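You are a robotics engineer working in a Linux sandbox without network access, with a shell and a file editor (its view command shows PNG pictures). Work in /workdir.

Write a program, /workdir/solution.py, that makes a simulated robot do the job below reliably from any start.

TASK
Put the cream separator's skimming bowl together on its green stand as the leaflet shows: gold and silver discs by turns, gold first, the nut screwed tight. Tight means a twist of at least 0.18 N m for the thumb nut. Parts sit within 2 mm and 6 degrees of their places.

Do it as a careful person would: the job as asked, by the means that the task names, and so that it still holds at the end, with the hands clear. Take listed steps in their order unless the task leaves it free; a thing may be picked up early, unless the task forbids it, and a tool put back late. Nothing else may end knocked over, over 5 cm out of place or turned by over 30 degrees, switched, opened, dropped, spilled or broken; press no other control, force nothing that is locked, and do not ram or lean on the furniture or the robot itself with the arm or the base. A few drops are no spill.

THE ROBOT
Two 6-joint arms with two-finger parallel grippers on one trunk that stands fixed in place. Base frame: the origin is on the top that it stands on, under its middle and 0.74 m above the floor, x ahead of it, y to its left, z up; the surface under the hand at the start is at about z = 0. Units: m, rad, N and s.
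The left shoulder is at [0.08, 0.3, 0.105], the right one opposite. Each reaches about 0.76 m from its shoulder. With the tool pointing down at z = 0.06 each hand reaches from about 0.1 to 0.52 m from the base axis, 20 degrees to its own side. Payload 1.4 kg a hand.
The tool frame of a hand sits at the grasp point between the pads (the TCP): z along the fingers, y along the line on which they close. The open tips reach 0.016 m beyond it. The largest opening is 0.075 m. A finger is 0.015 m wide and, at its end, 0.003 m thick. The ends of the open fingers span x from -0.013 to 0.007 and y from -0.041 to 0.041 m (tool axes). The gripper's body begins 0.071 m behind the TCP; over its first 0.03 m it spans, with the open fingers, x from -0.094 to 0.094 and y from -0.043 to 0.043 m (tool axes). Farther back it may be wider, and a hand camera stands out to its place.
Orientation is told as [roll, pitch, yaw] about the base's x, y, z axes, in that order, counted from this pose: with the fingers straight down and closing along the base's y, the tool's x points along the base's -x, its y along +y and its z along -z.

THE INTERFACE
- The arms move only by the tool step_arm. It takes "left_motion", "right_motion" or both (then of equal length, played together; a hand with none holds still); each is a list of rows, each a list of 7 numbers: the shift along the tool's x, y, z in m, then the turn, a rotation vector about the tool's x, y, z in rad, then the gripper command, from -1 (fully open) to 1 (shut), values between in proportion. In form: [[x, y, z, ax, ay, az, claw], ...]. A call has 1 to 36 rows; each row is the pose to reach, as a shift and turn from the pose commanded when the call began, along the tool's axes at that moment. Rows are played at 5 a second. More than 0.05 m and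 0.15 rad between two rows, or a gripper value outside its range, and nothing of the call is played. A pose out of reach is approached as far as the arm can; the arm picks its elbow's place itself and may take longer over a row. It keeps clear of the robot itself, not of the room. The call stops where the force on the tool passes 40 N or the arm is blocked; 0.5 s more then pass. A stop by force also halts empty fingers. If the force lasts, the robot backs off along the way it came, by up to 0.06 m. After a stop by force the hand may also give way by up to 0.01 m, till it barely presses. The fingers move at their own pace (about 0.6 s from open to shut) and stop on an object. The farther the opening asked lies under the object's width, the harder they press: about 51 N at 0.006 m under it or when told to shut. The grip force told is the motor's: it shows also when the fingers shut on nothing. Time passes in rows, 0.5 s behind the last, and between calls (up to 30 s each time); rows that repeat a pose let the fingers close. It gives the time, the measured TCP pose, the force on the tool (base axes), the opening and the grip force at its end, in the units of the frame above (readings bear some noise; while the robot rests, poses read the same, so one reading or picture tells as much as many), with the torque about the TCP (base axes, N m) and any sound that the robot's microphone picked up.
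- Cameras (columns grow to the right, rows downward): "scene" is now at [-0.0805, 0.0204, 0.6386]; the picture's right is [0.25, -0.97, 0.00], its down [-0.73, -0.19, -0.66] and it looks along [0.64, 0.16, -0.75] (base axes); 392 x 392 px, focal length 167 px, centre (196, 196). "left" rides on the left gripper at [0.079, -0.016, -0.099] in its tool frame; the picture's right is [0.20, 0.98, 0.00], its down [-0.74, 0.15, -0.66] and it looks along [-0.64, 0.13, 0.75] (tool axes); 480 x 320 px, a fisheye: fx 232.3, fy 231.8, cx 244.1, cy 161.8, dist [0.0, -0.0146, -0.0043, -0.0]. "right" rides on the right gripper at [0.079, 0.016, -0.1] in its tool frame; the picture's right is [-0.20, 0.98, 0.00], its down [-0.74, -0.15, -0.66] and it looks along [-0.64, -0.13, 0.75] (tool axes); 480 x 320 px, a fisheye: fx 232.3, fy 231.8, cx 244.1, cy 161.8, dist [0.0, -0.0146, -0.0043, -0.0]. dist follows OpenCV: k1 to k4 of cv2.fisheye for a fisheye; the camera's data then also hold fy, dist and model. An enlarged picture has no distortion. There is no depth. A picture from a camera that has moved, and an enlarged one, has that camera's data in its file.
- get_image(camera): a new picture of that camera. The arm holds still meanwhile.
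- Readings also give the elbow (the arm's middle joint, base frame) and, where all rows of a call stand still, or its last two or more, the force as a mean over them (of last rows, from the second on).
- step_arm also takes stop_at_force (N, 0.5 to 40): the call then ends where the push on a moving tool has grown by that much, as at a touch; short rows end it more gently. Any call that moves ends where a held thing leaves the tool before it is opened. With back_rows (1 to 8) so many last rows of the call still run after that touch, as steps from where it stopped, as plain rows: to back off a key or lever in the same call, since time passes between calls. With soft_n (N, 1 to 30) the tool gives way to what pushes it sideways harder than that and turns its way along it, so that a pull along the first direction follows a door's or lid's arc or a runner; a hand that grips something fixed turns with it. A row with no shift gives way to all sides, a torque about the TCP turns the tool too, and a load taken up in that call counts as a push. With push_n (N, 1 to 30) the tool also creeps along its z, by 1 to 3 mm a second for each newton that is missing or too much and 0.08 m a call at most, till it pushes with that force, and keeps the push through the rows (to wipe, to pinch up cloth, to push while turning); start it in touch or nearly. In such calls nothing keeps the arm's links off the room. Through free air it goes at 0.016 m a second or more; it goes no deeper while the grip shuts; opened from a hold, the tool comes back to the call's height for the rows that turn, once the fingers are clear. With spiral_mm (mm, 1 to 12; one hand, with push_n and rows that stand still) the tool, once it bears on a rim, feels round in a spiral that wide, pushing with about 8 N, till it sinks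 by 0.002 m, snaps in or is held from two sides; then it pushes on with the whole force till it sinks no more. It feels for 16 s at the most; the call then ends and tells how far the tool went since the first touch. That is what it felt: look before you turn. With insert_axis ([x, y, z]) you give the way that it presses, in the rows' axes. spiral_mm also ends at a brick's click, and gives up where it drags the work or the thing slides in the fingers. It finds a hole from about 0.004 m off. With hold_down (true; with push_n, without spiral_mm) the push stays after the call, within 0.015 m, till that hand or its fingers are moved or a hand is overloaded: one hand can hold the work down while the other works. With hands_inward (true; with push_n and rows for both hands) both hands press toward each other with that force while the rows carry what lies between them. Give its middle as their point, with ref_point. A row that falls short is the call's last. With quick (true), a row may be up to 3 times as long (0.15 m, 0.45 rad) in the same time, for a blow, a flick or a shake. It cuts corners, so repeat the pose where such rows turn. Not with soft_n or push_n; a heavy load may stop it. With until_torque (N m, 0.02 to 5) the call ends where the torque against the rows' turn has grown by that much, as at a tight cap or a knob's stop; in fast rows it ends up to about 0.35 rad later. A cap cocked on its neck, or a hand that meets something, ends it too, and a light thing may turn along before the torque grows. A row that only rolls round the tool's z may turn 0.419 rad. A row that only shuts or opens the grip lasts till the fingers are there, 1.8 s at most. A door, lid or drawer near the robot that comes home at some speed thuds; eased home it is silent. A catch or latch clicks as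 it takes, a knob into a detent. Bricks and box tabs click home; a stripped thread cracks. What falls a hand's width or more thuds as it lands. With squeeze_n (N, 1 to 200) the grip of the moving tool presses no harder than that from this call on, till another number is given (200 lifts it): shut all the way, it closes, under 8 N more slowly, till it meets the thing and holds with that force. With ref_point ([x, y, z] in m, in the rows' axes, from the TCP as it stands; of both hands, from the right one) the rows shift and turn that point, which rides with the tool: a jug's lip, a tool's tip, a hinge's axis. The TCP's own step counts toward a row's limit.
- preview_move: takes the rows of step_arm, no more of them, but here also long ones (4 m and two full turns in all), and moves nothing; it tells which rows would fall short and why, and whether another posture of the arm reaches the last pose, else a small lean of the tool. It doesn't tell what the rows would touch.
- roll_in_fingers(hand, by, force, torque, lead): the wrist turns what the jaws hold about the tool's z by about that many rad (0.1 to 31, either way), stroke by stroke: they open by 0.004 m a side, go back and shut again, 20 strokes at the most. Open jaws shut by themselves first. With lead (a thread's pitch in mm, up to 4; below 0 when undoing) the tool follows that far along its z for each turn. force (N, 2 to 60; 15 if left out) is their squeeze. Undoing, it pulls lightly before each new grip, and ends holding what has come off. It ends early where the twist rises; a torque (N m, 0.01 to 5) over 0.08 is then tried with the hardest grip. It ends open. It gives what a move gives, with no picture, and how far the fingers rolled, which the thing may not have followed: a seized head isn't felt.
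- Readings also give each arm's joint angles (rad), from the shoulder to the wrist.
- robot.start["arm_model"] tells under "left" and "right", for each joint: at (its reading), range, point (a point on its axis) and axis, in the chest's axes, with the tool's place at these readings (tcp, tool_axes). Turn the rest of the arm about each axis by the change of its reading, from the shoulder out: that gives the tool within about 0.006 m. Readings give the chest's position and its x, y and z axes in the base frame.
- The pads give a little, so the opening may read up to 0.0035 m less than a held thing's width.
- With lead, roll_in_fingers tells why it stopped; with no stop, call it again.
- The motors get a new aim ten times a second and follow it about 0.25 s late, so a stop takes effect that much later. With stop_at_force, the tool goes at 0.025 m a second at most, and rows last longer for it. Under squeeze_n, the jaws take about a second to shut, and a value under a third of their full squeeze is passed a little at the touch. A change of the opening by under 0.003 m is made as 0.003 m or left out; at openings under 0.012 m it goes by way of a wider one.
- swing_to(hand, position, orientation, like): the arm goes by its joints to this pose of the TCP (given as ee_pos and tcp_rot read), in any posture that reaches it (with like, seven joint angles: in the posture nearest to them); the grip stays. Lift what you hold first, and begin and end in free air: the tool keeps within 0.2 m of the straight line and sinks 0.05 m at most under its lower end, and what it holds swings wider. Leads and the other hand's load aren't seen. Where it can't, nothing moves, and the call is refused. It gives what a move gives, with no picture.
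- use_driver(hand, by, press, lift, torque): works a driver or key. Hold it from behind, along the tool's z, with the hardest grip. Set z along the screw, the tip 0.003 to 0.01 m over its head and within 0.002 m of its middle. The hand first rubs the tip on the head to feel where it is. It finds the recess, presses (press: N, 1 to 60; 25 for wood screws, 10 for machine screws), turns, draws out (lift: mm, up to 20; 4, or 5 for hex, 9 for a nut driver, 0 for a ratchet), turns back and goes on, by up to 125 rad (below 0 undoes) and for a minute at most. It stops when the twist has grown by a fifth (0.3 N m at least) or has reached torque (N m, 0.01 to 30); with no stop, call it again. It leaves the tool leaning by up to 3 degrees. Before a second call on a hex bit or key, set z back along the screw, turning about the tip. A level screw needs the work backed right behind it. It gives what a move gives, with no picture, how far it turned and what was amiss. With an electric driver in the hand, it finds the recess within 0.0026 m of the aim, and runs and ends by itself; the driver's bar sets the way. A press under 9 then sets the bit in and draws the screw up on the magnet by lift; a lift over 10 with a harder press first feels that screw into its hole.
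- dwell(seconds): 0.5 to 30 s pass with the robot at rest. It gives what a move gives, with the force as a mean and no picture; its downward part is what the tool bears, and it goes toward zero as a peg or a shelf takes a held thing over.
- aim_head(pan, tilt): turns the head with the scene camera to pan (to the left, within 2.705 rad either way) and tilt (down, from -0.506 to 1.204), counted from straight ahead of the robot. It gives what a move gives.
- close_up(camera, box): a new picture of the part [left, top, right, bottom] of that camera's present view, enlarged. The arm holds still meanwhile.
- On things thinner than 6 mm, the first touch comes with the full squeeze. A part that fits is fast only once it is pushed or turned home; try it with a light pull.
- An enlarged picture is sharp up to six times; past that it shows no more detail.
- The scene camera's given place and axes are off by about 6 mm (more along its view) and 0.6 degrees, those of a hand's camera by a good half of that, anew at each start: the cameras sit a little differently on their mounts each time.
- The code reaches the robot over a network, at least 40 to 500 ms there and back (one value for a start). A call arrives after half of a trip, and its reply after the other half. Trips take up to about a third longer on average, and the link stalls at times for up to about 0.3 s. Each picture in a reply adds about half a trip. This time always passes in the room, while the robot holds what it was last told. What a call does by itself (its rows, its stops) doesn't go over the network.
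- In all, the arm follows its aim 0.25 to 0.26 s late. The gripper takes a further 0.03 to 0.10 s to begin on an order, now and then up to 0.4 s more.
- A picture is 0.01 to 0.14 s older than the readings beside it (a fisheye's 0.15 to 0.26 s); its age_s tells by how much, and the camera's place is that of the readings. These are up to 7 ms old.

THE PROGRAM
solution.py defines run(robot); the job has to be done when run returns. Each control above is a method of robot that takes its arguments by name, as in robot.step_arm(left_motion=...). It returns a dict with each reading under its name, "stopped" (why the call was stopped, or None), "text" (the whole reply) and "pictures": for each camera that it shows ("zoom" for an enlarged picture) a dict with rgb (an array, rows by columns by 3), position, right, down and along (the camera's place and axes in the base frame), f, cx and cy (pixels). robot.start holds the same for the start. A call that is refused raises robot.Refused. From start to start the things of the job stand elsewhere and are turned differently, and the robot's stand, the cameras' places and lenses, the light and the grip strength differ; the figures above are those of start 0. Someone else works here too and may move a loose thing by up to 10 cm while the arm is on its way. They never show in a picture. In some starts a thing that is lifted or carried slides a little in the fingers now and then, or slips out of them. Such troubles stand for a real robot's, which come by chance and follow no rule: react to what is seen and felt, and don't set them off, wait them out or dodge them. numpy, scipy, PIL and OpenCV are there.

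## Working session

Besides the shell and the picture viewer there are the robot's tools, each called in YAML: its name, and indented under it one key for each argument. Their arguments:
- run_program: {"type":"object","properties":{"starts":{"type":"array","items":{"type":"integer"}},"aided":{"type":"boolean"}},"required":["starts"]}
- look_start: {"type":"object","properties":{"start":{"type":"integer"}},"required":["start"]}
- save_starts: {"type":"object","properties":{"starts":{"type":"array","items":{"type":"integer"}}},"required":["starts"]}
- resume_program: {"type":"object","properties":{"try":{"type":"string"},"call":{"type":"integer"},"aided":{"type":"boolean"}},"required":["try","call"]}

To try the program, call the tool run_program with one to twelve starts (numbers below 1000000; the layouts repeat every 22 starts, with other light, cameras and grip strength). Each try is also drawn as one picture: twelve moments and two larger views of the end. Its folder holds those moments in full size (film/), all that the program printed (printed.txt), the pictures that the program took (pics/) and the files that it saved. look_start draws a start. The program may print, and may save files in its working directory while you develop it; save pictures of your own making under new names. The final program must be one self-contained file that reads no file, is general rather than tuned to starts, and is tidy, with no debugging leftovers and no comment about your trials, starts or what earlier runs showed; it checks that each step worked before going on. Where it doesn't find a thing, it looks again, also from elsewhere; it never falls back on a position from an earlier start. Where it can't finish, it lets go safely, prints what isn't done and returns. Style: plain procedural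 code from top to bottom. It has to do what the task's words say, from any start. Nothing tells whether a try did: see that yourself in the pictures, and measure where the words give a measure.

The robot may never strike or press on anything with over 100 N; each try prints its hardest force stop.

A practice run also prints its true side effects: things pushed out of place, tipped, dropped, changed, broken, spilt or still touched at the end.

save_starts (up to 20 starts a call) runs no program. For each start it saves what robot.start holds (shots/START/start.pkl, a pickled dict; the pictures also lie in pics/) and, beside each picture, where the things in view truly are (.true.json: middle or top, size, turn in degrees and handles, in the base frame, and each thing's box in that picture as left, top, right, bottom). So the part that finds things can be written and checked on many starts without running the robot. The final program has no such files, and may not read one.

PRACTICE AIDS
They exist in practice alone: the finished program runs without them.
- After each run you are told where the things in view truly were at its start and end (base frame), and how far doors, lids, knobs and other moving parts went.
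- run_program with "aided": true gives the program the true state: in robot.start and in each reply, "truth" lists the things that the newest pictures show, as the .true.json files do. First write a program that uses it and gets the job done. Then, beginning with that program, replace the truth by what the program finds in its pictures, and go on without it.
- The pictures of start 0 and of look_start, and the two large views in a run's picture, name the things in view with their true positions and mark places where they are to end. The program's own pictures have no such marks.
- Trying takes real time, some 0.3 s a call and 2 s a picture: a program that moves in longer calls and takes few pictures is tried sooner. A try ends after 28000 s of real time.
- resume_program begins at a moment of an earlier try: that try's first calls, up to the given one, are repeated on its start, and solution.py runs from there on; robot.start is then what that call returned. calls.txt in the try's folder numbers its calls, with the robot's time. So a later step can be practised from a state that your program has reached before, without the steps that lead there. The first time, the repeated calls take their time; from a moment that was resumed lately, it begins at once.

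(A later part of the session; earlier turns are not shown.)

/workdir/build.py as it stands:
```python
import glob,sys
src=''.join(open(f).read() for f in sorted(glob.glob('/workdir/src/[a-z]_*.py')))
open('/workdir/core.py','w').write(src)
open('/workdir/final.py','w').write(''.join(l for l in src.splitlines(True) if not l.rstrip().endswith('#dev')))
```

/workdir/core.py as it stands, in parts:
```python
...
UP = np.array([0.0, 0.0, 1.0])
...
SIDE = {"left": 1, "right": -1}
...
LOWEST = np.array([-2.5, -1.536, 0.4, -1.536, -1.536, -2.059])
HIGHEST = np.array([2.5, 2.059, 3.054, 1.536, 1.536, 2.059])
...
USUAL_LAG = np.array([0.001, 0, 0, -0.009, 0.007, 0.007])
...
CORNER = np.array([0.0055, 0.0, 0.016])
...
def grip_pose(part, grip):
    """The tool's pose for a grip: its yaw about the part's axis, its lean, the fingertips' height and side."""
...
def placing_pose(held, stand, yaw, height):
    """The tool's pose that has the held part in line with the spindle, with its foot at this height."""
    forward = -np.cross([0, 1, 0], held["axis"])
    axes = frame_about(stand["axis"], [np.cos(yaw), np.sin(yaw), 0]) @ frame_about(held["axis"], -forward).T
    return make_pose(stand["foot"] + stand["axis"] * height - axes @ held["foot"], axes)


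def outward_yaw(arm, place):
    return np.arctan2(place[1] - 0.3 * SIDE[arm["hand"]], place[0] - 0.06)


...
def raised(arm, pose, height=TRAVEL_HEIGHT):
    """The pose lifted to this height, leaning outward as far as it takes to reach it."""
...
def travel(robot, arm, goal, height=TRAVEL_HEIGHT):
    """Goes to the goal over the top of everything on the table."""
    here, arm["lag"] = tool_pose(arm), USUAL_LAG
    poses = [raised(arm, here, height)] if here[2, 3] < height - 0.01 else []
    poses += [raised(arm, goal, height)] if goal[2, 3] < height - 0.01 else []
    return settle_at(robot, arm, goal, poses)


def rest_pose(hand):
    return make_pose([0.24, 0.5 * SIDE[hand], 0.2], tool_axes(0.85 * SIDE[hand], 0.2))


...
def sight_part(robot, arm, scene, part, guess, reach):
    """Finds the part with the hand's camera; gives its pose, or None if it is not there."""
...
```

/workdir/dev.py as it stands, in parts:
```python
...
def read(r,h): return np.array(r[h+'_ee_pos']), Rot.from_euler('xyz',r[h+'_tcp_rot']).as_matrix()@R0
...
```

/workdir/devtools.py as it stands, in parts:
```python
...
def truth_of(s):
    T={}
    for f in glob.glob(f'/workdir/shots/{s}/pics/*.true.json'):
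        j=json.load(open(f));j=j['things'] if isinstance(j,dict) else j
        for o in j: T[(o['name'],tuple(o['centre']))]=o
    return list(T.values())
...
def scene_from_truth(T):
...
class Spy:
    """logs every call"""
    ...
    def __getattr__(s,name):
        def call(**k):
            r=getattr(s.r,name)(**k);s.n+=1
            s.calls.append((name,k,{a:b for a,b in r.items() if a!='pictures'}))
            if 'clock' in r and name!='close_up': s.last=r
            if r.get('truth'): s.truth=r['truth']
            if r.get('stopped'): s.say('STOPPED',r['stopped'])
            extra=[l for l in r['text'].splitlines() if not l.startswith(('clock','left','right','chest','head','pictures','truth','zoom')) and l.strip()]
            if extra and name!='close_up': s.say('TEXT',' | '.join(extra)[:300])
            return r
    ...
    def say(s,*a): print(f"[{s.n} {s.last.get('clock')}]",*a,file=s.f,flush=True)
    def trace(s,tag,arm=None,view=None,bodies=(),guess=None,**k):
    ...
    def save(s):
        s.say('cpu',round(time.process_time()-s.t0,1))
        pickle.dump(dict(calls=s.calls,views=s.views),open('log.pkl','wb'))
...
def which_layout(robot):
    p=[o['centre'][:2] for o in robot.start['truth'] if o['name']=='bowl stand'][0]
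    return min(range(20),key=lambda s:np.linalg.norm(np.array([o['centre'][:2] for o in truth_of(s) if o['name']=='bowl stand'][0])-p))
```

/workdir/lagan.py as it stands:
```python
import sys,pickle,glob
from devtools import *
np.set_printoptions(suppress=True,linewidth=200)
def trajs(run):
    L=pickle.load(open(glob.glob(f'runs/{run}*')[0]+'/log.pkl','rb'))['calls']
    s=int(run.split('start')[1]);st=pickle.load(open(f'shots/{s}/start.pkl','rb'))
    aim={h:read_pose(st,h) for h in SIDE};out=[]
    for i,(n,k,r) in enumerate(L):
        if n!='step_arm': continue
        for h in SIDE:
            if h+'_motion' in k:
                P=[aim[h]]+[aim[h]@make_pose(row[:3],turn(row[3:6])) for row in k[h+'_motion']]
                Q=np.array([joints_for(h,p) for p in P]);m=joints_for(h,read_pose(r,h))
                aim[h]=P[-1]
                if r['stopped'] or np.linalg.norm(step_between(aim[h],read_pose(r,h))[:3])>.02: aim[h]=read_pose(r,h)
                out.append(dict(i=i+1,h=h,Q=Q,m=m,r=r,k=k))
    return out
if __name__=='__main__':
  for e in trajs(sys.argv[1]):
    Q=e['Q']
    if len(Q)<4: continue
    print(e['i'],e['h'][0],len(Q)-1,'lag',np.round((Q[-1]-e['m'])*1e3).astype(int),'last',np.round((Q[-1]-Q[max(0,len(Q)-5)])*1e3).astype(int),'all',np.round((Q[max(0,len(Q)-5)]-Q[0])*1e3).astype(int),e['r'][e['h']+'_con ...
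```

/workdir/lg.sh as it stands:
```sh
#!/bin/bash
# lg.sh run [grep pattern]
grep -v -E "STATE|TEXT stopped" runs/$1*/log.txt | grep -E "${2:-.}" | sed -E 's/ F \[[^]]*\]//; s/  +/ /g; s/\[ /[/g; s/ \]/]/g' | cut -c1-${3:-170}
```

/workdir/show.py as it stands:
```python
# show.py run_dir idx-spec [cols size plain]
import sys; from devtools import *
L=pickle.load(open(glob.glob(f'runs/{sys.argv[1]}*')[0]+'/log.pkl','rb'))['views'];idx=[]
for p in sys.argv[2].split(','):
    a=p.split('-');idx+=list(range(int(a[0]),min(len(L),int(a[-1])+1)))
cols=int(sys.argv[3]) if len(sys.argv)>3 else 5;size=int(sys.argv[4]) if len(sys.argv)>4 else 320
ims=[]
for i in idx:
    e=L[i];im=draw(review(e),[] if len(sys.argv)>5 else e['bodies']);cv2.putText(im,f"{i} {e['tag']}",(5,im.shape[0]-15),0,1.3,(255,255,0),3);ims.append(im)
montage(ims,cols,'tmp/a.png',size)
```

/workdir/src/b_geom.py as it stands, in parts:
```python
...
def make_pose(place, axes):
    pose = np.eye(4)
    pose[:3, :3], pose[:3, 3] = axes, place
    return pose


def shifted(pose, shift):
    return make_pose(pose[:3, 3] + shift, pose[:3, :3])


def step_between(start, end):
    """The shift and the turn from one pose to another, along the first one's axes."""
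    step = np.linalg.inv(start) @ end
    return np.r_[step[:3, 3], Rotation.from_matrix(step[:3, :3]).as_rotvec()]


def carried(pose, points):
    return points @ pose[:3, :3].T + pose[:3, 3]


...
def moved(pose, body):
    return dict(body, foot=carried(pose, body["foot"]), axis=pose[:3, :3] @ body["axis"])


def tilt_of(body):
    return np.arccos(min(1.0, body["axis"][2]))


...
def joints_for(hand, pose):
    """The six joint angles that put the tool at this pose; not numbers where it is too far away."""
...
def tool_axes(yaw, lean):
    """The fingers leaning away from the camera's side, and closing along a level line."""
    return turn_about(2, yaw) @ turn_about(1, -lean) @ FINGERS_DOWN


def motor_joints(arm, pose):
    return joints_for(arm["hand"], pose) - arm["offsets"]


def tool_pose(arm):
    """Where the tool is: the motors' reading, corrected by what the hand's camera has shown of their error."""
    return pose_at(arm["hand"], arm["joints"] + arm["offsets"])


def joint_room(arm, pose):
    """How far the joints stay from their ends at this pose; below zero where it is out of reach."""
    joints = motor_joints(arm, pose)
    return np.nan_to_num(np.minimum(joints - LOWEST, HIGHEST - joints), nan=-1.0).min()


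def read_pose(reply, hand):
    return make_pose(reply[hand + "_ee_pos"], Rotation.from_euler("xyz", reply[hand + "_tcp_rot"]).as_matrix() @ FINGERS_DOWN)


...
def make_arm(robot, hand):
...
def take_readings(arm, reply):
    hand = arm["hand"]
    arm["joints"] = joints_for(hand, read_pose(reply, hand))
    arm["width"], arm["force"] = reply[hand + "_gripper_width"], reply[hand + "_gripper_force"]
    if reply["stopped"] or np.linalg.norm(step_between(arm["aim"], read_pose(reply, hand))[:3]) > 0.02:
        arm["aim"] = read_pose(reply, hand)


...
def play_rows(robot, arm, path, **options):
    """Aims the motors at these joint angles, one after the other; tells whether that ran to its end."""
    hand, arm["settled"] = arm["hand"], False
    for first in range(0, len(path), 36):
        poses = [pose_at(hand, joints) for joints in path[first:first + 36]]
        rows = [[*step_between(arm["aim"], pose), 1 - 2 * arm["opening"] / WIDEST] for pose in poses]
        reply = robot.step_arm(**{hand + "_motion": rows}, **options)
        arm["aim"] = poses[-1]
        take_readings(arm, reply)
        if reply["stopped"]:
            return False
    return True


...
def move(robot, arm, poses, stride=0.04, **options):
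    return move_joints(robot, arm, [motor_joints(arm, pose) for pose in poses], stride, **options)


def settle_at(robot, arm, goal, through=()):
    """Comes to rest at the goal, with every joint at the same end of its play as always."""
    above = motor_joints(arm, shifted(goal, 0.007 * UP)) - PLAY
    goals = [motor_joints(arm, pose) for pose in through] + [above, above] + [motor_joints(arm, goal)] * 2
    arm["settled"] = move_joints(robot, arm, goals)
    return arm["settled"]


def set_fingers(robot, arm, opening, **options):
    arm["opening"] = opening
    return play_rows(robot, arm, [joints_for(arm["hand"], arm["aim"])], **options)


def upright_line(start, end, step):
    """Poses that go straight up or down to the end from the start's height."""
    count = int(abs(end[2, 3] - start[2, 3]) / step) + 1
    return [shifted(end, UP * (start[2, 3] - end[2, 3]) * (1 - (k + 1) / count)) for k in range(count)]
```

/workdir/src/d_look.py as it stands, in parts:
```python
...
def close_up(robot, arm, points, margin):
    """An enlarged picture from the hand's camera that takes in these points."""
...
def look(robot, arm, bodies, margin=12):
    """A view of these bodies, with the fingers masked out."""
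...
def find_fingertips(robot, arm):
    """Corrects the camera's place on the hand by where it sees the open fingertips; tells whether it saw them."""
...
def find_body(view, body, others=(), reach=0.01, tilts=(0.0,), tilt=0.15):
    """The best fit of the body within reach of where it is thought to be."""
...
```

```bash
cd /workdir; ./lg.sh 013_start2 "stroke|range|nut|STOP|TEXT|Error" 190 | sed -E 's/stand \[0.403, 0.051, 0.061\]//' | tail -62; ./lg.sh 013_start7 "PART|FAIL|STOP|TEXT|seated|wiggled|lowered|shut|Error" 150
```

```text
[49 72.4] PART nut None [0.312 -0.273 0.008] 0 right [6. 30.] (0.003, 0) 1.98
[51 77.2] v18 sight R nut 0.82 d [6.1 -2. 7.4] ax [0.8 0.3]
[53 79.6] v19 sight R nut 0.73 d [-0.1 0.5 -0.7] ax [0.6 0.4]
[58 89.4] v20 both R nut 0.87 stand 0.76 d [-3.9 -2. -1.5] ax [-0.2 -1.]
[60 91.3] v21 both R nut 0.88 stand 0.78 d [0.5 1.7 0.8] ax [-0.2 -0.9]
[61 93.6] range [-9.33955917 45.66044083 100.66044083]
[63 96.6] v22 nut R nut 0.88 stand 0.77 h 118.7 off [-1.2 0.9 0.]
[63 96.6] stroke 0 nut [0.118, 0.132] 72.0 0  101.0 w28.9 T [0.18, -0.06, 0.04] lag [3. 2.7 -2.7] yaw-9
[67 108.4] stroke 1 nut [0.118, 0.132] -37.0 0  101.0 w29.4 T [0.2, 0.01, 0.08] lag [0.9 2.5 0.6] yaw-9
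[71 119.8] stroke 2 nut [0.117, 0.131] -144.0 0  101.0 w28.7 T [-0.01, 0.14, 0.09] lag [-0.2 3.2 -2.1] yaw-9
[75 130.7] stroke 3 nut [0.117, 0.131] 106.0 0  101.0 w29.3 T [0.16, -0.03, 0.03] lag [0.9 2.4 0.8] yaw-9
[80 143.1] v23 nut R nut 0.85 stand 0.78 h 116.7 off [-1.3 0.9 0.]
[80 143.1] stroke 4 nut [0.116, 0.13] -1.0 0  101.0 w29.3 T [0.11, 0.01, 0.1] lag [0.7 2.6 -1.1] yaw-9
[84 154.8] stroke 5 nut [0.115, 0.13] -112.0 0  101.0 w28.7 T [-0.1, 0.11, 0.05] lag [1. 2.9 -0.9] yaw-9
[88 166.0] stroke 6 nut [0.115, 0.129] 139.0 0  101.0 w29.4 T [0.05, 0.02, 0.1] lag [0.9 2.5 -1.1] yaw-9
[92 177.9] stroke 7 nut [0.114, 0.129] 36.0 0  101.0 w28.7 T [0.05, 0.03, 0.03] lag [0.4 2.9 -1.1] yaw-10
[97 189.3] v24 nut R nut 0.84 stand 0.78 h 114.4 off [-0.8 0.7 0.]
[97 189.3] stroke 8 nut [0.114, 0.128] -74.0 0  101.0 w29.1 T [0.09, 0.02, 0.07] lag [0. 2.8 -2.2] yaw-9
[101 201.4] stroke 9 nut [0.113, 0.127] 178.0 0  101.0 w29.3 T [0.04, 0.05, 0.1] lag [1.2 2.7 0.2] yaw-9
[105 214.0] stroke 10 nut [0.113, 0.127] 67.0 0  101.0 w28.9 T [0.14, 0.01, 0.06] lag [-0.5 2.7 -2.4] yaw-10
[109 226.4] stroke 11 nut [0.112, 0.126] -43.0 0  101.0 w29.3 T [-0.01, 0.04, 0.07] lag [0.3 3. -2.6] yaw-9
[114 239.1] v25 nut R nut 0.81 stand 0.78 h 112.3 off [-0.8 0.8 0.]
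[114 239.1] stroke 12 nut [0.112, 0.126] -144.0 0  101.0 w28.9 T [0.1, 0.02, 0.1] lag [-0.4 3. -1.4] yaw-9
[118 250.2] stroke 13 nut [0.111, 0.125] 107.0 0  101.0 w29.3 T [0.15, -0.07, 0.04] lag [0.6 2.7 -1.1] yaw-9
[122 262.1] stroke 14 nut [0.111, 0.125] 0.0 0  101.0 w29.1 T [0.09, 0.02, 0.09] lag [1. 2.5 -2.5] yaw-9
[126 273.1] stroke 15 nut [0.11, 0.124] -111.0 0  101.0 w28.9 T [0.06, 0.02, 0.08] lag [0.6 2.6 -2.1] yaw-9
[131 285.7] v26 nut R nut 0.83 stand 0.77 h 110.3 off [-1.1 0.9 0.]
[131 285.7] stroke 16 nut [0.11, 0.124] 139.0 0  101.0 w29.3 T [0.2, -0.03, 0.06] lag [0.9 2.5 -1.6] yaw-9
[135 298.2] stroke 17 nut [0.109, 0.123] 36.0 0  101.0 w28.7 T [0.09, 0.02, 0.08] lag [0.1 2.9 -2.1] yaw-9
[139 309.6] stroke 18 nut [0.109, 0.123] -75.0 0  101.0 w29.3 T [-0.08, 0.05, -0.07] lag [0.3 2.7 -1.6] yaw-10
[143 322.1] stroke 19 nut [0.108, 0.122] 178.0 0  101.0 w29.3 T [0.12, 0.0, 0.05] lag [1. 2.6 -0.7] yaw-9
[147 332.6] STOPPED stopped in row 8 (right hand): the torque grew by the amount asked; the commanded pose is now the measured one
[148 332.6] v27 nut R nut 0.85 stand 0.79 h 108.8 off [-1.2 -0.9 -0.]
[148 332.6] stroke 20 nut [0.108, 0.122] 133.0 0  101.0 w29.1 T [0.07, 0.0, -0.08] lag [-0.6 -0.4 0.1] yaw53
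[12 11.3] PART ring None [0.265 -0.175 0.017] 0 left [-67. 45.] (0.0005, 0.02965) 3.29
[18 25.0] shut L w2.9 g17 lag [-0.4 1. -3.]
[30 39.9] lowered L w2.9 g18 lag [0.7 -1.2 0.] err [0.4 -0.4 0.9]
[33 42.4] v12 seated L ring 0.71 stand 0.78 both 69.4 error [0.7 -0.9 -0.5] tilt [0. -0.1]
[34 47.9] PART distributor None [0.462 -0.174 0.008] 0 right [17. 35.] (0.018, 0) 1.89
[42 59.8] shut R w20.2 g22 lag [0.3 -1. -0.5]
[50 70.8] lowered R w20.2 g22 lag [1.7 2.3 3.4] err [0.2 0.9 1.7]
[51 73.3] lowered R w20.2 g22 lag [2. 1.5 2.5] err [0.3 2.2 2.5]
[54 75.6] v19 seated R distributor 0.76 stand 0.70 both 66.3 error [-0.4 0.4 0.2] tilt [-0.3 -0.4]
[55 82.5] PART disc gold [0.227 0.363 0.007] 14 left [-9. 30.] (-0.003, 0) 1.69
[66 95.2] shut L w0.0 g16 lag [-0.3 0.4 0.2]
[66 95.2] FAILED
[67 96.4] PART disc silver [0.368 0.258 0.018] 0 left [-8. 25.] (-0.005, 0) 2.06
[78 107.5] shut L w0.0 g8 lag [-1. 1.8 -0.7]
[78 107.5] FAILED
[79 108.7] PART disc gold [0.458 0.264 0.018] 0 left [-5. 25.] (-0.005, 0) 2.06
[87 118.9] shut L w53.3 g17 lag [-0.5 -1.9 -1.7]
[97 131.2] lowered L w53.3 g17 lag [0.1 -1.2 -2.9] err [-0.1 -2.8 2.7]
[100 133.7] v35 seated L disc 0.76 stand 0.79 both 72.4 error [-0.3 0.5 0.3] tilt [-0.1 0.]
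[100 133.7] PART disc silver [0.284 0.189 0.005] 10 left [-86. 25.] (-0.005, 0) 1.91
[106 143.9] shut L w52.6 g16 lag [0.2 -1.2 -1.]
[114 155.8] lowered L w52.6 g16 lag [0.1 -1.3 -1.5] err [0.9 -2. 2.1]
[117 159.0] v41 seated L disc 0.78 stand 0.71 both 62.1 error [0.6 -0.5 0.1] tilt [-0.2 0.1]
[117 159.0] PART disc gold [0.22 -0.03 0.004] 9 left [-84. 30.] (-0.003, 0) 1.72
[123 169.0] shut L w52.9 g16 lag [1.2 0. -4.8]
[129 178.7] lowered L w52.9 g16 lag [0.4 -2.3 -2.5] err [0.6 -1. 2.2]
[132 181.1] v46 seated L disc 0.72 stand 0.71 both 68.1 error [0.6 -0.7 -0.7] tilt [-0.1 0.1]
[132 181.1] PART disc silver [0.452 0.354 0.018] 0 left [8. 25.] (-0.005, 0) 2.06
[138 190.7] shut L w51.5 g17 lag [0.5 -1.7 -0.8]
[144 200.3] lowered L w51.5 g17 lag [1.6 -1.9 -2.1] err [-0.4 -1.3 1.5]
[147 202.6] v51 seated L disc 0.79 stand 0.73 both 64.5 error [0.1 -0.8 -0.3] tilt [-0.4 -0.]
[147 202.6] PART disc gold [0.362 0.348 0.018] 0 left [9. 25.] (-0.005, 0) 2.06
[153 212.7] shut L w52.9 g16 lag [0.7 -1.4 0.5]
[159 221.9] lowered L w52.9 g17 lag [-0.1 -2.3 -2.5] err [0.3 -0.2 1.]
[162 224.3] v56 seated L disc 0.64 stand 0.66 both 57.5 error [0.1 0.5 -1.] tilt [0.2 -0.5]
[162 224.3] PART disc silver [0.319 -0.122 0.008] 0 left [-78. 20.] (0.0, 0) 1.11
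[168 234.1] shut L w52.2 g17 lag [-0.8 -1. -5.1]
[169 236.5] STOPPED stopped in row 4 (left hand): the held thing left the tool; the commanded pose is now the measured one
[169 236.5] FAILED
[170 237.7] PART divider None [0.444 -0.083 0.018] 0 left [-55. 30.] (0.016, 0) 1.61
[176 247.0] shut L w25.9 g16 lag [1.7 1.6 -2.1]
[182 255.6] lowered L w25.9 g16 lag [1.4 -0.5 -0.8] err [0.1 -0.5 1.7]
[185 258.3] v63 seated L divider 0.74 stand 0.62 both 55.1 error [-0. 0.5 -0.7] tilt [-0.2 -0.6]
[186 263.3] PART hood None [0.241 -0.271 0.008] 0 right [9. 35.] (0.014, 0) 1.89
[197 274.4] shut R w0.0 g44 lag [-0.3 -1.1 0.1]
[197 274.4] FAILED
```

```bash
cd /workdir && ./lg.sh 013_start7 . 150 | sed -n '/^\[55 /,/^\[87 /p;/^\[162 224.3\] PART/,/^\[170 /p;/^\[186 /,$p' | head -60; python show.py 013_start7 20-27,57,58,64-68 5 320
```

```text
[55 82.5] PART disc gold [0.227 0.363 0.007] 14 left [-9. 30.] (-0.003, 0) 1.69
[57 85.7] v20 sight L disc 0.77 d [5.8 7.8 4.3] ax [-12.3 2.]
[59 87.1] v21 sight L disc 0.82 d [0.7 0.2 -0.7] ax [-12.2 1.7]
[59 87.1] miss L w64.8 g0 lag [0.2 -0.5 0.1] miss [-4.4 -5.3]
[61 88.0] v22 sight L disc 0.81 d [-2.7 -2.9 0.5] ax [-11.8 2.4]
[61 88.0] miss L w64.8 g0 lag [0.5 -0.1 0.1] miss [-8.3 -9.4]
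[63 88.9] v23 sight L disc 0.81 d [-0. 0.1 0.] ax [-11.5 2.4]
[63 88.9] miss L w64.8 g0 lag [0.5 -0.1 0.1] miss [-8.4 -9.4]
[65 90.6] down L w64.8 g0 lag [0. 0. 0.] err [-31.4 9.6 -25.3 -31.2 -22.6 11.3]
[66 95.2] shut L w0.0 g16 lag [-0.3 0.4 0.2]
[66 95.2] FAILED
[67 96.4] PART disc silver [0.368 0.258 0.018] 0 left [-8. 25.] (-0.005, 0) 2.06
[69 98.2] v24 sight L disc 0.78 d [3.1 5.5 -1.1] ax [0.7 -0.3]
[71 99.3] v25 sight L disc 0.78 d [-0.2 -0.7 -0.7] ax [1.4 -0.6]
[71 99.3] miss L w65.2 g0 lag [0.4 0.1 0.3] miss [137.2 -112.8]
[73 100.3] v26 sight L disc 0.79 d [0.1 0. -0.] ax [1.1 -0.5]
[73 100.3] miss L w65.2 g0 lag [0.3 0.1 0.3] miss [137.1 -113.2]
[75 101.2] v27 sight L disc 0.78 d [0.1 0.1 -0.1] ax [0.9 -0.5]
[75 101.2] miss L w65.2 g0 lag [0.4 0.1 0.3] miss [137. -113.6]
[77 102.9] down L w65.2 g0 lag [0. 0. 0.] err [117.1 94.6 -107.2 30.5 -334.2 31.]
[78 107.5] shut L w0.0 g8 lag [-1. 1.8 -0.7]
[78 107.5] FAILED
[79 108.7] PART disc gold [0.458 0.264 0.018] 0 left [-5. 25.] (-0.005, 0) 2.06
[81 109.9] v28 sight L disc 0.75 d [3.5 -3.3 -2.] ax [1.4 -1.5]
[83 114.0] v29 sight L disc 0.75 d [2.9 3.1 -2.7] ax [0.6 0.]
[83 114.0] miss L w66.2 g0 lag [1.2 -2.6 -1.7] miss [2.9 1.6]
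[85 115.8] v30 sight L disc 0.74 d [0. 0.1 0.1] ax [0.4 0.1]
[85 115.8] miss L w66.2 g0 lag [1.7 -1.5 -0.8] miss [0.6 0.4]
[86 117.1] down L w66.2 g0 lag [1. -1.9 -1.5] err [-0.6 0.3 -0.5 0.3 3.4 -6.6]
[87 118.9] shut L w53.3 g17 lag [-0.5 -1.9 -1.7]
[162 224.3] PART disc silver [0.319 -0.122 0.008] 0 left [-78. 20.] (0.0, 0) 1.11
[164 228.5] v57 sight L disc 0.78 d [3.2 -6.8 4.2] ax [0.4 1.2]
[166 230.8] v58 sight L disc 0.83 d [0.2 -0. -0.6] ax [0.4 1.2]
[166 230.8] miss L w64.1 g0 lag [-0.8 -2.7 -2.1] miss [-0.5 -0.8]
[167 232.6] down L w64.1 g0 lag [-1.4 -1.9 -4.4] err [-1.8 0.8 -3.1 0.1 -8.4 0.5]
[168 234.1] shut L w52.2 g17 lag [-0.8 -1. -5.1]
[169 236.5] STOPPED stopped in row 4 (left hand): the held thing left the tool; the commanded pose is now the measured one
[169 236.5] FAILED
[170 237.7] PART divider None [0.444 -0.083 0.018] 0 left [-55. 30.] (0.016, 0) 1.61
[186 263.3] PART hood None [0.241 -0.271 0.008] 0 right [9. 35.] (0.014, 0) 1.89
[188 266.1] v64 sight R hood 0.75 d [0.6 0.3 8.] ax [0. 0.5]
[190 267.2] v65 sight R hood 0.73 d [-4.8 -1.1 0.3] ax [0.8 0.4]
[190 267.2] miss R w74.5 g0 lag [-0.4 0.1 0.] miss [-8.1 -2.3]
[192 268.2] v66 sight R hood 0.74 d [0. -0.1 0.] ax [0.7 0.4]
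[192 268.2] miss R w74.5 g0 lag [-0.4 0.1 0.] miss [-8. -2.4]
[194 269.1] v67 sight R hood 0.74 d [-0. 0. 0.] ax [0.6 0.3]
[194 269.1] miss R w74.5 g0 lag [-0.4 0.1 0.] miss [-7.9 -2.3]
[196 270.9] down R w74.5 g0 lag [0. 0. 0.] err [-55. 0.8 -66.8 -16.6 -44.5 -3.8]
[197 274.4] shut R w0.0 g44 lag [-0.3 -1.1 0.1]
[197 274.4] FAILED
[198 275.8] cpu 14.5
```

View /workdir/tmp/a.png

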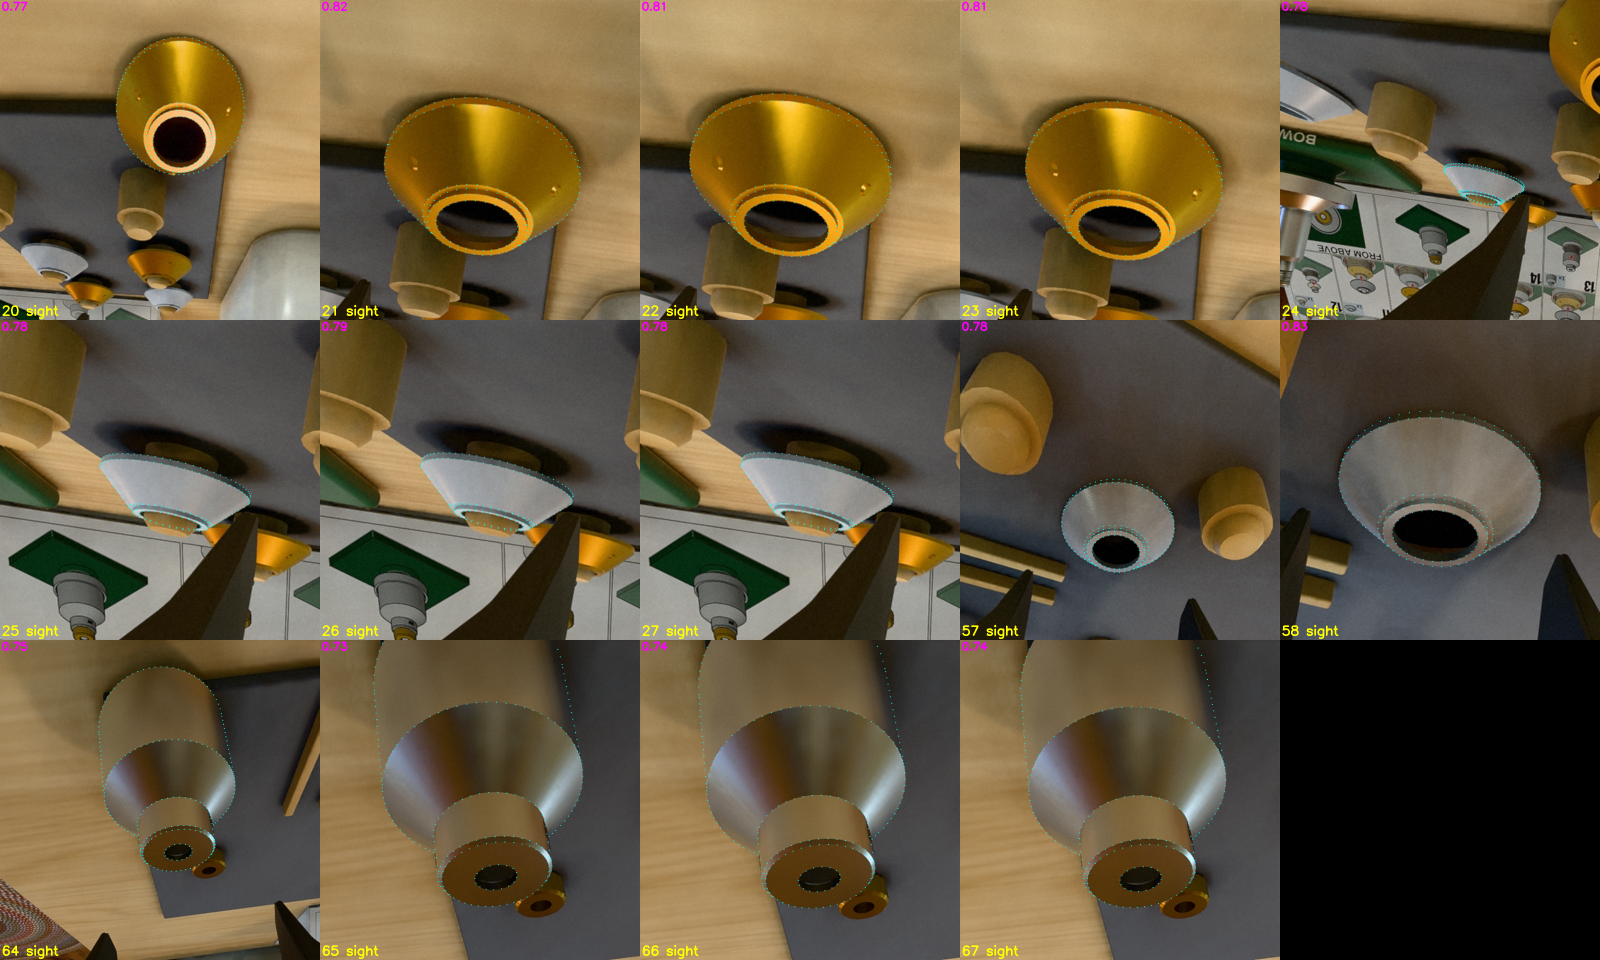

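```bash
cd /workdir && python - <<'EOF'
from lagan import *
L=pickle.load(open(f'runs/013_start7/log.pkl','rb'))['calls']
for i in (58,60,68,189):
    n,k,r=L[i-1];h='left' if 'left_motion' in k else 'right'
    print(i,len(k[h+'_motion']),[x for x in r if x not in L[0][2]],[l for l in r['text'].splitlines() if h in l and not any(w in l for w in('force','torque','width'))])
print(L[57][2]['text'])
for e in trajs('013_start7'):
    if e['i'] in(58,189): print(np.round(e['Q'],2),np.round(e['m'],2))
EOF
```

```text
58 8 ['left hand out of reach, approached as far as the arm can'] ['left_ee_pos: [0.2247, 0.3729, 0.0532]', 'left_tcp_rot: [0.023, -0.75, -0.175]', 'left_joint angles: [-0.782, -0.801, 0.0, 2.69, 0.74, 0.995, -0.792]', 'left_elbow: [-0.06, 0.1811, 0.289]', "left hand out of reach, approached as far as the arm can: row 3 (row 3: the arm would meet the robot's body; short by 0.006 m and 0.0 rad)", "left joints allow a turn about the tool's z of: [1.222, 0.0]"]
60 5 ['left hand out of reach, approached as far as the arm can'] ['left_ee_pos: [0.2262, 0.3745, 0.0534]', 'left_tcp_rot: [0.032, -0.757, -0.18]', 'left_joint angles: [-0.784, -0.798, 0.0, 2.691, 0.728, 0.993, -0.792]', 'left_elbow: [-0.06, 0.1811, 0.289]', "left hand out of reach, approached as far as the arm can: row 1 (row 1: the arm would meet the robot's body; short by 0.02 m and 0.052 rad)", "left joints allow a turn about the tool's z of: [1.222, 0.0]"]
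68 16 ['left hand out of reach, approached as far as the arm can'] ['left_ee_pos: [0.2236, 0.3705, 0.0742]', 'left_tcp_rot: [0.007, -0.749, -0.167]', 'left_joint angles: [-0.782, -0.805, 0.0, 2.604, 0.841, 0.99, -0.794]', 'left_elbow: [-0.061, 0.18, 0.288]', "left hand out of reach, approached as far as the arm can: row 1 (row 1: the arm would meet the robot's body; short by 0.006 m and 0.0 rad)", "left joints allow a turn about the tool's z of: [1.222, 0.0]"]
189 8 ['right hand out of reach, approached as far as the arm can', "right joints allow a turn about the tool's z of"] ['right_ee_pos: [0.2416, -0.2687, 0.1324]', 'right_tcp_rot: [-0.012, -0.691, 0.197]', 'right_joint angles: [0.173, -0.85, 0.0, 2.395, 0.906, 1.567, -0.019]', 'right_elbow: [-0.1161, -0.331, 0.2791]', "right hand out of reach, approached as far as the arm can: row 1 (row 1: the arm would meet the robot's body; short by 0.014 m and 0.017 rad)", "right joints allow a turn about the tool's z of: [2.269, 0.0]"]
clock: 87.1
left_ee_pos: [0.2247, 0.3729, 0.0532]
left_tcp_rot: [0.023, -0.75, -0.175]
left_contact_force: [1.3, 0.2, 2.2]
left_wrist_torque: [-0.01, 0.07, 0.07]
left_gripper_width: 0.0648
left_gripper_force: 0.1
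left_joint angles: [-0.782, -0.801, 0.0, 2.69, 0.74, 0.995, -0.792]
left_elbow: [-0.06, 0.1811, 0.289]
left hand out of reach, approached as far as the arm can: row 3 (row 3: the arm would meet the robot's body; short by 0.006 m and 0.0 rad)
right_ee_pos: [0.2448, -0.5012, 0.1995]
right_tcp_rot: [-0.01, -0.255, -0.827]
right_contact_force: [0.4, -1.8, 1.5]
right_wrist_torque: [0.04, 0.0, 0.04]
right_gripper_width: 0.0313
right_gripper_force: 0.0
right_joint angles: [-0.822, -0.023, 0.0, 1.534, 1.375, 1.583, 0.005]
right_elbow: [0.0701, -0.3099, 0.3689]
left joints allow a turn about the tool's z of: [1.222, 0.0]
chest position: [-0.0002, -0.0, 0.1049]
chest axes: [[1.0, 0.0, 0.0], [0.0, 1.0, 0.0], [0.0, 0.0, 1.0]]
head pan, tilt: [-0.016, 0.991]
[[ 0.75 -0.91  2.5   0.96  0.54  0.77]
 [ 0.77 -0.86  2.58  0.85  0.58  0.8 ]
 [ 0.79 -0.82  2.65  0.78  0.6   0.81]
 [ 0.79 -0.81  2.72  0.72  0.58  0.8 ]
 [ 0.78 -0.8   2.75  0.69  0.55  0.77]
 [ 0.78 -0.8   2.75  0.69  0.56  0.78]
 [ 0.79 -0.8   2.78  0.66  0.6   0.82]
 [ 0.79 -0.8   2.78  0.67  0.59  0.81]
 [ 0.79 -0.8   2.78  0.67  0.59  0.81]] [ 0.78 -0.8   2.69  0.74  0.57  0.79]
[[ 0.17 -0.85  2.39  0.92 -0.   -0.01]
 [ 0.19 -0.85  2.44  0.86  0.03  0.  ]
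 [ 0.19 -0.86  2.53  0.79  0.03  0.  ]
 [ 0.19 -0.88  2.61  0.72  0.02 -0.01]
 [ 0.18 -0.88  2.66  0.69 -0.02 -0.04]
 [ 0.18 -0.88  2.66  0.7   0.   -0.03]
 [ 0.19 -0.88  2.69  0.67  0.04  0.01]
 [ 0.19 -0.88  2.69  0.67  0.03  0.  ]
 [ 0.19 -0.88  2.69  0.67  0.03  0.  ]] [ 0.17 -0.85  2.39  0.91 -0.   -0.02]
```

```bash
cd /workdir
python - <<'EOF'
def sub(f,a,b):
    s=open(f).read(); assert s.count(a)==1,(f,a,s.count(a)); open(f,'w').write(s.replace(a,b))
sub('src/b_geom.py','''    """How far the joints stay from their ends at this pose; below zero where it is out of reach."""
    joints = motor_joints(arm, pose)
    return np.nan_to_num(np.minimum(joints - LOWEST, HIGHEST - joints), nan=-1.0).min()''','''    """How far the joints stay from their ends, and the camera from the arms' bases; below zero out of reach."""
    joints, camera = motor_joints(arm, pose), carried(pose, arm["mount"][:3, 3])
    apart = np.linalg.norm([camera[0] - 0.06, abs(camera[1]) - 0.3, max(0.0, camera[2] - 0.13)])
    return min(np.nan_to_num(np.minimum(joints - LOWEST, HIGHEST - joints), nan=-1.0).min(), 5 * (apart - 0.11))''')
sub('src/b_geom.py','''        if reply["stopped"]:
            return False''','''        if reply["stopped"] or "out of reach" in reply["text"]:
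            return False''')
sub('src/b_geom.py','''    if reply["stopped"] or np.linalg.norm(step_between(arm["aim"], read_pose(reply, hand))[:3]) > 0.02:''','''    if reply["stopped"] or "out of reach" in reply["text"]:''')
sub('devtools.py','''            extra=[l''','''            if 'out of reach' in r['text'] and name!='preview_move': s.say('REACH',[l for l in r['text'].splitlines() if 'out of reach' in l])
            extra=[l''')
EOF
python build.py; cp solution.py tmp/sol013.py; cat > solution.py <<'EOF'
import sys; sys.path.insert(0,'/workdir')
from devtools import *
import traceback
def tr(robot,arm,tag):
    robot.close_up(camera=arm['hand'],box=[150,20,340,240])
    t={o['name']:o for o in robot.truth};n=t.get('thumb nut',{});s=t.get('bowl stand',{});h=arm['hand']
    robot.say(tag,'nut',n.get('foot_top_z'),n.get('yaw'),'stand',s.get('yaw'),'hood',t.get('bowl hood',{}).get('yaw'),'w%.1f g%.0f'%(arm['width']*1e3,arm['force']),'T',robot.last[h+'_wrist_torque'],'lag',np.round((joints_for(h,arm['aim'])-arm['joints'])*1e3)[3:],'yaw%.1f'%np.degrees(np.arctan2(-tool_pose(arm)[0,1],tool_pose(arm)[1,1])))
def tighten(robot):
    S,arm,held,ys,h=pickle.load(open('/workdir/runs/013_start2/state148.pkl','rb'));up=arm['stand']
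    y=np.arctan2(-tool_pose(arm)[0,1],tool_pose(arm)[1,1]);tr(robot,arm,'begin')
    for sq,n in((12,6),(25,6),(60,8)):
        set_fingers(robot,arm,0.,squeeze_n=sq);tr(robot,arm,f'squeeze {sq}')
        y=np.arctan2(-tool_pose(arm)[0,1],tool_pose(arm)[1,1])
        for k in range(n):
            y-=.035;move(robot,arm,[placing_pose(held,up,y,.108)]);tr(robot,arm,'turn')
def flat(robot):
    s=which_layout(robot);S=scene_from_truth(truth_of(s));S['placed']=[]
    h='left' if s==12 else 'right';a=make_arm(robot,h)
    o=make_arm(robot,'right' if s==12 else 'left');move(robot,o,[raised(o,tool_pose(o),.17),rest_pose(o['hand'])])
    move(robot,a,[make_pose([.25,.25*SIDE[h],.17],tool_axes(0,.1))]*2);robot.say(find_fingertips(robot,a))
    p=[p for p in S['parts'] if p['kind']=='disc' and tilt_of(p)<.01 and p['foot'][2]<.004][0]
    yaw=outward_yaw(a,p['foot'])+(0 if s==12 else .5);found=p;first=True
    for lean,sq,press in[(5,20,3),(20,20,3),(30,20,3),(40,20,3),(20,6,3),(30,6,3),(40,6,3),(12,20,3),(20,12,7),(30,12,7),(25,3,3),(25,45,3)]:
        g=(yaw,np.radians(lean),0.,0);a['opening']=.065;a['lag']=USUAL_LAG
        if first: travel(robot,a,shifted(grip_pose(found,g),UP*.045));found=sight_part(robot,a,S,p,found,.025);first=False
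        for i in range(2):
            settle_at(robot,a,shifted(grip_pose(found,g),UP*.012));found=sight_part(robot,a,S,p,found,.012)
        goal=shifted(grip_pose(found,g),-UP*press*1e-3)
        move(robot,a,upright_line(tool_pose(a),goal,.006))
        set_fingers(robot,a,0.,squeeze_n=sq);w=a['width'];f=a['force'];here=tool_pose(a);held=moved(np.linalg.inv(here),found);held['foot'][1]=0
        up=shifted(here,UP*.025);ok=move(robot,a,upright_line(here,up,.012))
        v=look(robot,a,[moved(tool_pose(a),held)]);b=find_body(v,moved(tool_pose(a),held),(),.005);robot.trace('up',a,v,[b])
        depth=(carried(tool_pose(a),CORNER)-b['foot'])@b['axis'];w2=a['width']
        ok2=ok and move(robot,a,[shifted(up,[.02,0,.01]),shifted(up,[-.02,0,0]),shifted(up,[0,.02,.01]),up,up,up])
        robot.say('RESULT',lean,sq,press,'w %.1f %.1f %.1f f%.0f'%(w*1e3,w2*1e3,a['width']*1e3,f),ok,ok2,'tip over foot %.1f'%(depth*1e3),'score %.2f tilt %.1f'%(b['score'],np.degrees(tilt_of(b))))
        if ok2: move(robot,a,upright_line(up,shifted(here,UP*.002),.012))
        set_fingers(robot,a,.065);move(robot,a,[shifted(here,UP*.025)])
def run(robot):
    spy=Spy(robot)
    try: tighten(spy) if 'arm_model' not in robot.start or robot.start.get('clock',1)>0 else flat(spy)
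    except Exception: spy.say(traceback.format_exc())
    spy.save()
EOF
ls runs/013_start2/*.pkl; tail -2 runs/013_start2/calls.txt
```

```text
runs/013_start2/log.pkl
runs/013_start2/state12.pkl
runs/013_start2/state148.pkl
runs/013_start2/state32.pkl
runs/013_start2/state49.pkl
147 332.6 s step_arm
148 332.7 s close_up
```

run_program:
  starts: [9,12]
  aided: true

```text
start 9: the program ran to its end; ended at 146 s after 81 calls; force stops 0; side effects: skim disc7 is still touched; picture: runs/014_start9/film.png
truly, at the start (base frame, m): bowl stand middle [0.434, 0.023, 0.061], turned -100.0 degrees; rubber ring middle [0.287, -0.214, 0.02], turned -90.0 degrees; distributor middle [0.328, -0.124, 0.037], turned -75.0 degrees; studded disc middle [0.287, 0.303, 0.026], turned -90.0 degrees; plain disc middle [0.377, 0.213, 0.026], turned -50.0 degrees; studded disc middle [0.467, 0.213, 0.026], turned -10.0 degrees; plain disc middle [0.287, 0.213, 0.026], turned 30.0 degrees; studded disc middle [0.247, -0.141, 0.016], turned 112.0 degrees; plain disc middle [0.467, 0.303, 0.026], turned 110.0 degrees; studded disc middle [0.377, 0.303, 0.026], turned 150.0 degrees; plain disc middle [0.305, -0.047, 0.008], turned 2.0 degrees; dividing disc middle [0.467, -0.124, 0.033], turned -90.0 degrees; bowl hood middle [0.508, -0.227, 0.042], turned 68.0 degrees; thumb nut middle [0.347, -0.295, 0.015], turned -90.0 degrees; disc board middle [0.377, 0.258, 0.019], turned -90.0 degrees; hood board middle [0.377, -0.21, 0.019], turned -90.0 degrees
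truly, at the end (base frame, m): bowl stand middle [0.434, 0.023, 0.061], turned -100.0 degrees; rubber ring middle [0.287, -0.214, 0.02], turned -90.0 degrees; distributor middle [0.328, -0.124, 0.037], turned -75.0 degrees; studded disc middle [0.287, 0.303, 0.026], turned -90.0 degrees; plain disc middle [0.377, 0.213, 0.026], turned -50.0 degrees; studded disc middle [0.467, 0.213, 0.026], turned -10.0 degrees; plain disc middle [0.287, 0.213, 0.026], turned 30.0 degrees; studded disc middle [0.247, -0.141, 0.016], turned 112.0 degrees; plain disc middle [0.467, 0.303, 0.026], turned 110.0 degrees; studded disc middle [0.377, 0.303, 0.026], turned 150.0 degrees; plain disc middle [0.308, -0.037, 0.023], turned 0.0 degrees; dividing disc middle [0.467, -0.124, 0.033], turned -90.0 degrees; bowl hood middle [0.508, -0.227, 0.042], turned 68.0 degrees; hood board middle [0.377, -0.21, 0.019], turned -90.0 degrees; green t-shirt middle [0.442, 0.518, 0.038], its own corners (two of the hem, then the upper outer ends) [[0.372, 0.519, 0.006], [0.429, 0.518, 0.005], [0.469, 0.424, 0.005], [0.382, 0.6, 0.009]], the middle of its top edge [0.534, 0.512, 0.006], 21% lying open; wash pan middle [0.435, 0.515, 0.038], turned -90.0 degrees

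start 12: the program ran to its end; ended at 128 s after 79 calls; force stops 0; side effects: skim disc4 is still touched; picture: runs/014_start12/film.png
truly, at the start (base frame, m): bowl stand middle [0.392, 0.014, 0.061], turned -23.0 degrees; rubber ring middle [0.287, -0.214, 0.02], turned -90.0 degrees; distributor middle [0.382, -0.214, 0.037], turned -90.0 degrees; studded disc middle [0.243, 0.332, 0.014], turned -5.0 degrees; plain disc middle [0.371, 0.215, 0.026], turned -50.0 degrees; studded disc middle [0.461, 0.215, 0.026], turned -10.0 degrees; plain disc middle [0.281, 0.214, 0.026], turned 30.0 degrees; studded disc middle [0.229, -0.035, 0.008], turned -115.0 degrees; plain disc middle [0.5, 0.311, 0.016], turned -63.0 degrees; studded disc middle [0.371, 0.305, 0.026], turned 150.0 degrees; plain disc middle [0.377, -0.124, 0.026], turned -170.0 degrees; dividing disc middle [0.467, -0.124, 0.033], turned -90.0 degrees; bowl hood middle [0.495, -0.234, 0.042], turned 140.0 degrees; thumb nut middle [0.329, -0.286, 0.015], turned -147.0 degrees; disc board middle [0.371, 0.26, 0.019], turned -90.0 degrees; hood board middle [0.377, -0.21, 0.019], turned -90.0 degrees
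truly, at the end (base frame, m): bowl stand middle [0.392, 0.014, 0.061], turned -23.0 degrees; rubber ring middle [0.287, -0.214, 0.02], turned -90.0 degrees; distributor middle [0.382, -0.214, 0.037], turned -90.0 degrees; studded disc middle [0.243, 0.332, 0.014], turned -5.0 degrees; plain disc middle [0.371, 0.215, 0.026], turned -50.0 degrees; studded disc middle [0.461, 0.215, 0.026], turned -10.0 degrees; plain disc middle [0.281, 0.214, 0.026], turned 30.0 degrees; studded disc middle [0.245, -0.037, 0.014], turned -106.0 degrees; plain disc middle [0.5, 0.311, 0.016], turned -63.0 degrees; studded disc middle [0.371, 0.305, 0.026], turned 150.0 degrees; plain disc middle [0.377, -0.124, 0.026], turned -170.0 degrees; dividing disc middle [0.467, -0.124, 0.033], turned -90.0 degrees; bowl hood middle [0.495, -0.234, 0.042], turned 140.0 degrees; thumb nut middle [0.329, -0.286, 0.015], turned -147.0 degrees; hood board middle [0.377, -0.21, 0.019], turned -90.0 degrees; disc board middle [0.371, 0.26, 0.019], turned -90.0 degrees
```

resume_program:
  try: "013_start2"
  call: 148
  aided: true

```text
start 2: the program ran to its end; ended at 333 s after 0 calls; force stops 0; side effects: skim nut is still touched; picture: runs/015_start2/film.png
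truly, at the start (base frame, m): bowl stand middle [0.403, 0.051, 0.061], turned 101.0 degrees; rubber ring middle [0.287, -0.214, 0.02], turned -90.0 degrees; distributor middle [0.382, -0.214, 0.037], turned -90.0 degrees; studded disc middle [0.249, 0.324, 0.016], turned 110.0 degrees; plain disc middle [0.376, 0.217, 0.026], turned -50.0 degrees; studded disc middle [0.466, 0.217, 0.026], turned -10.0 degrees; plain disc middle [0.286, 0.216, 0.026], turned 30.0 degrees; studded disc middle [0.224, -0.17, 0.013], turned -117.0 degrees; plain disc middle [0.465, 0.307, 0.026], turned 110.0 degrees; studded disc middle [0.375, 0.307, 0.026], turned 150.0 degrees; plain disc middle [0.377, -0.124, 0.026], turned -170.0 degrees; dividing disc middle [0.474, -0.077, 0.022], turned -159.0 degrees; bowl hood middle [0.48, -0.293, 0.042], turned 33.0 degrees; thumb nut middle [0.312, -0.273, 0.015], turned 91.0 degrees; disc board middle [0.375, 0.262, 0.019], turned -90.0 degrees; hood board middle [0.377, -0.21, 0.019], turned -90.0 degrees
truly, at the end (base frame, m): bowl stand middle [0.403, 0.051, 0.061], turned 101.0 degrees; rubber ring middle [0.403, 0.051, 0.039], turned -60.0 degrees; distributor middle [0.382, -0.214, 0.037], turned -90.0 degrees; studded disc middle [0.249, 0.324, 0.016], turned 110.0 degrees; plain disc middle [0.376, 0.217, 0.026], turned -50.0 degrees; studded disc middle [0.466, 0.217, 0.026], turned -10.0 degrees; plain disc middle [0.286, 0.216, 0.026], turned 30.0 degrees; studded disc middle [0.224, -0.17, 0.013], turned -117.0 degrees; plain disc middle [0.465, 0.307, 0.026], turned 110.0 degrees; studded disc middle [0.375, 0.307, 0.026], turned 150.0 degrees; plain disc middle [0.377, -0.124, 0.026], turned -170.0 degrees; dividing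 disc middle [0.474, -0.077, 0.022], turned -159.0 degrees; bowl hood middle [0.403, 0.05, 0.074], turned 77.0 degrees; thumb nut middle [0.403, 0.051, 0.115], turned 133.0 degrees; bowl leaflet middle [0.618, 0.04, 0.133], turned -90.0 degrees; disc board middle [0.375, 0.262, 0.019], turned -90.0 degrees
```

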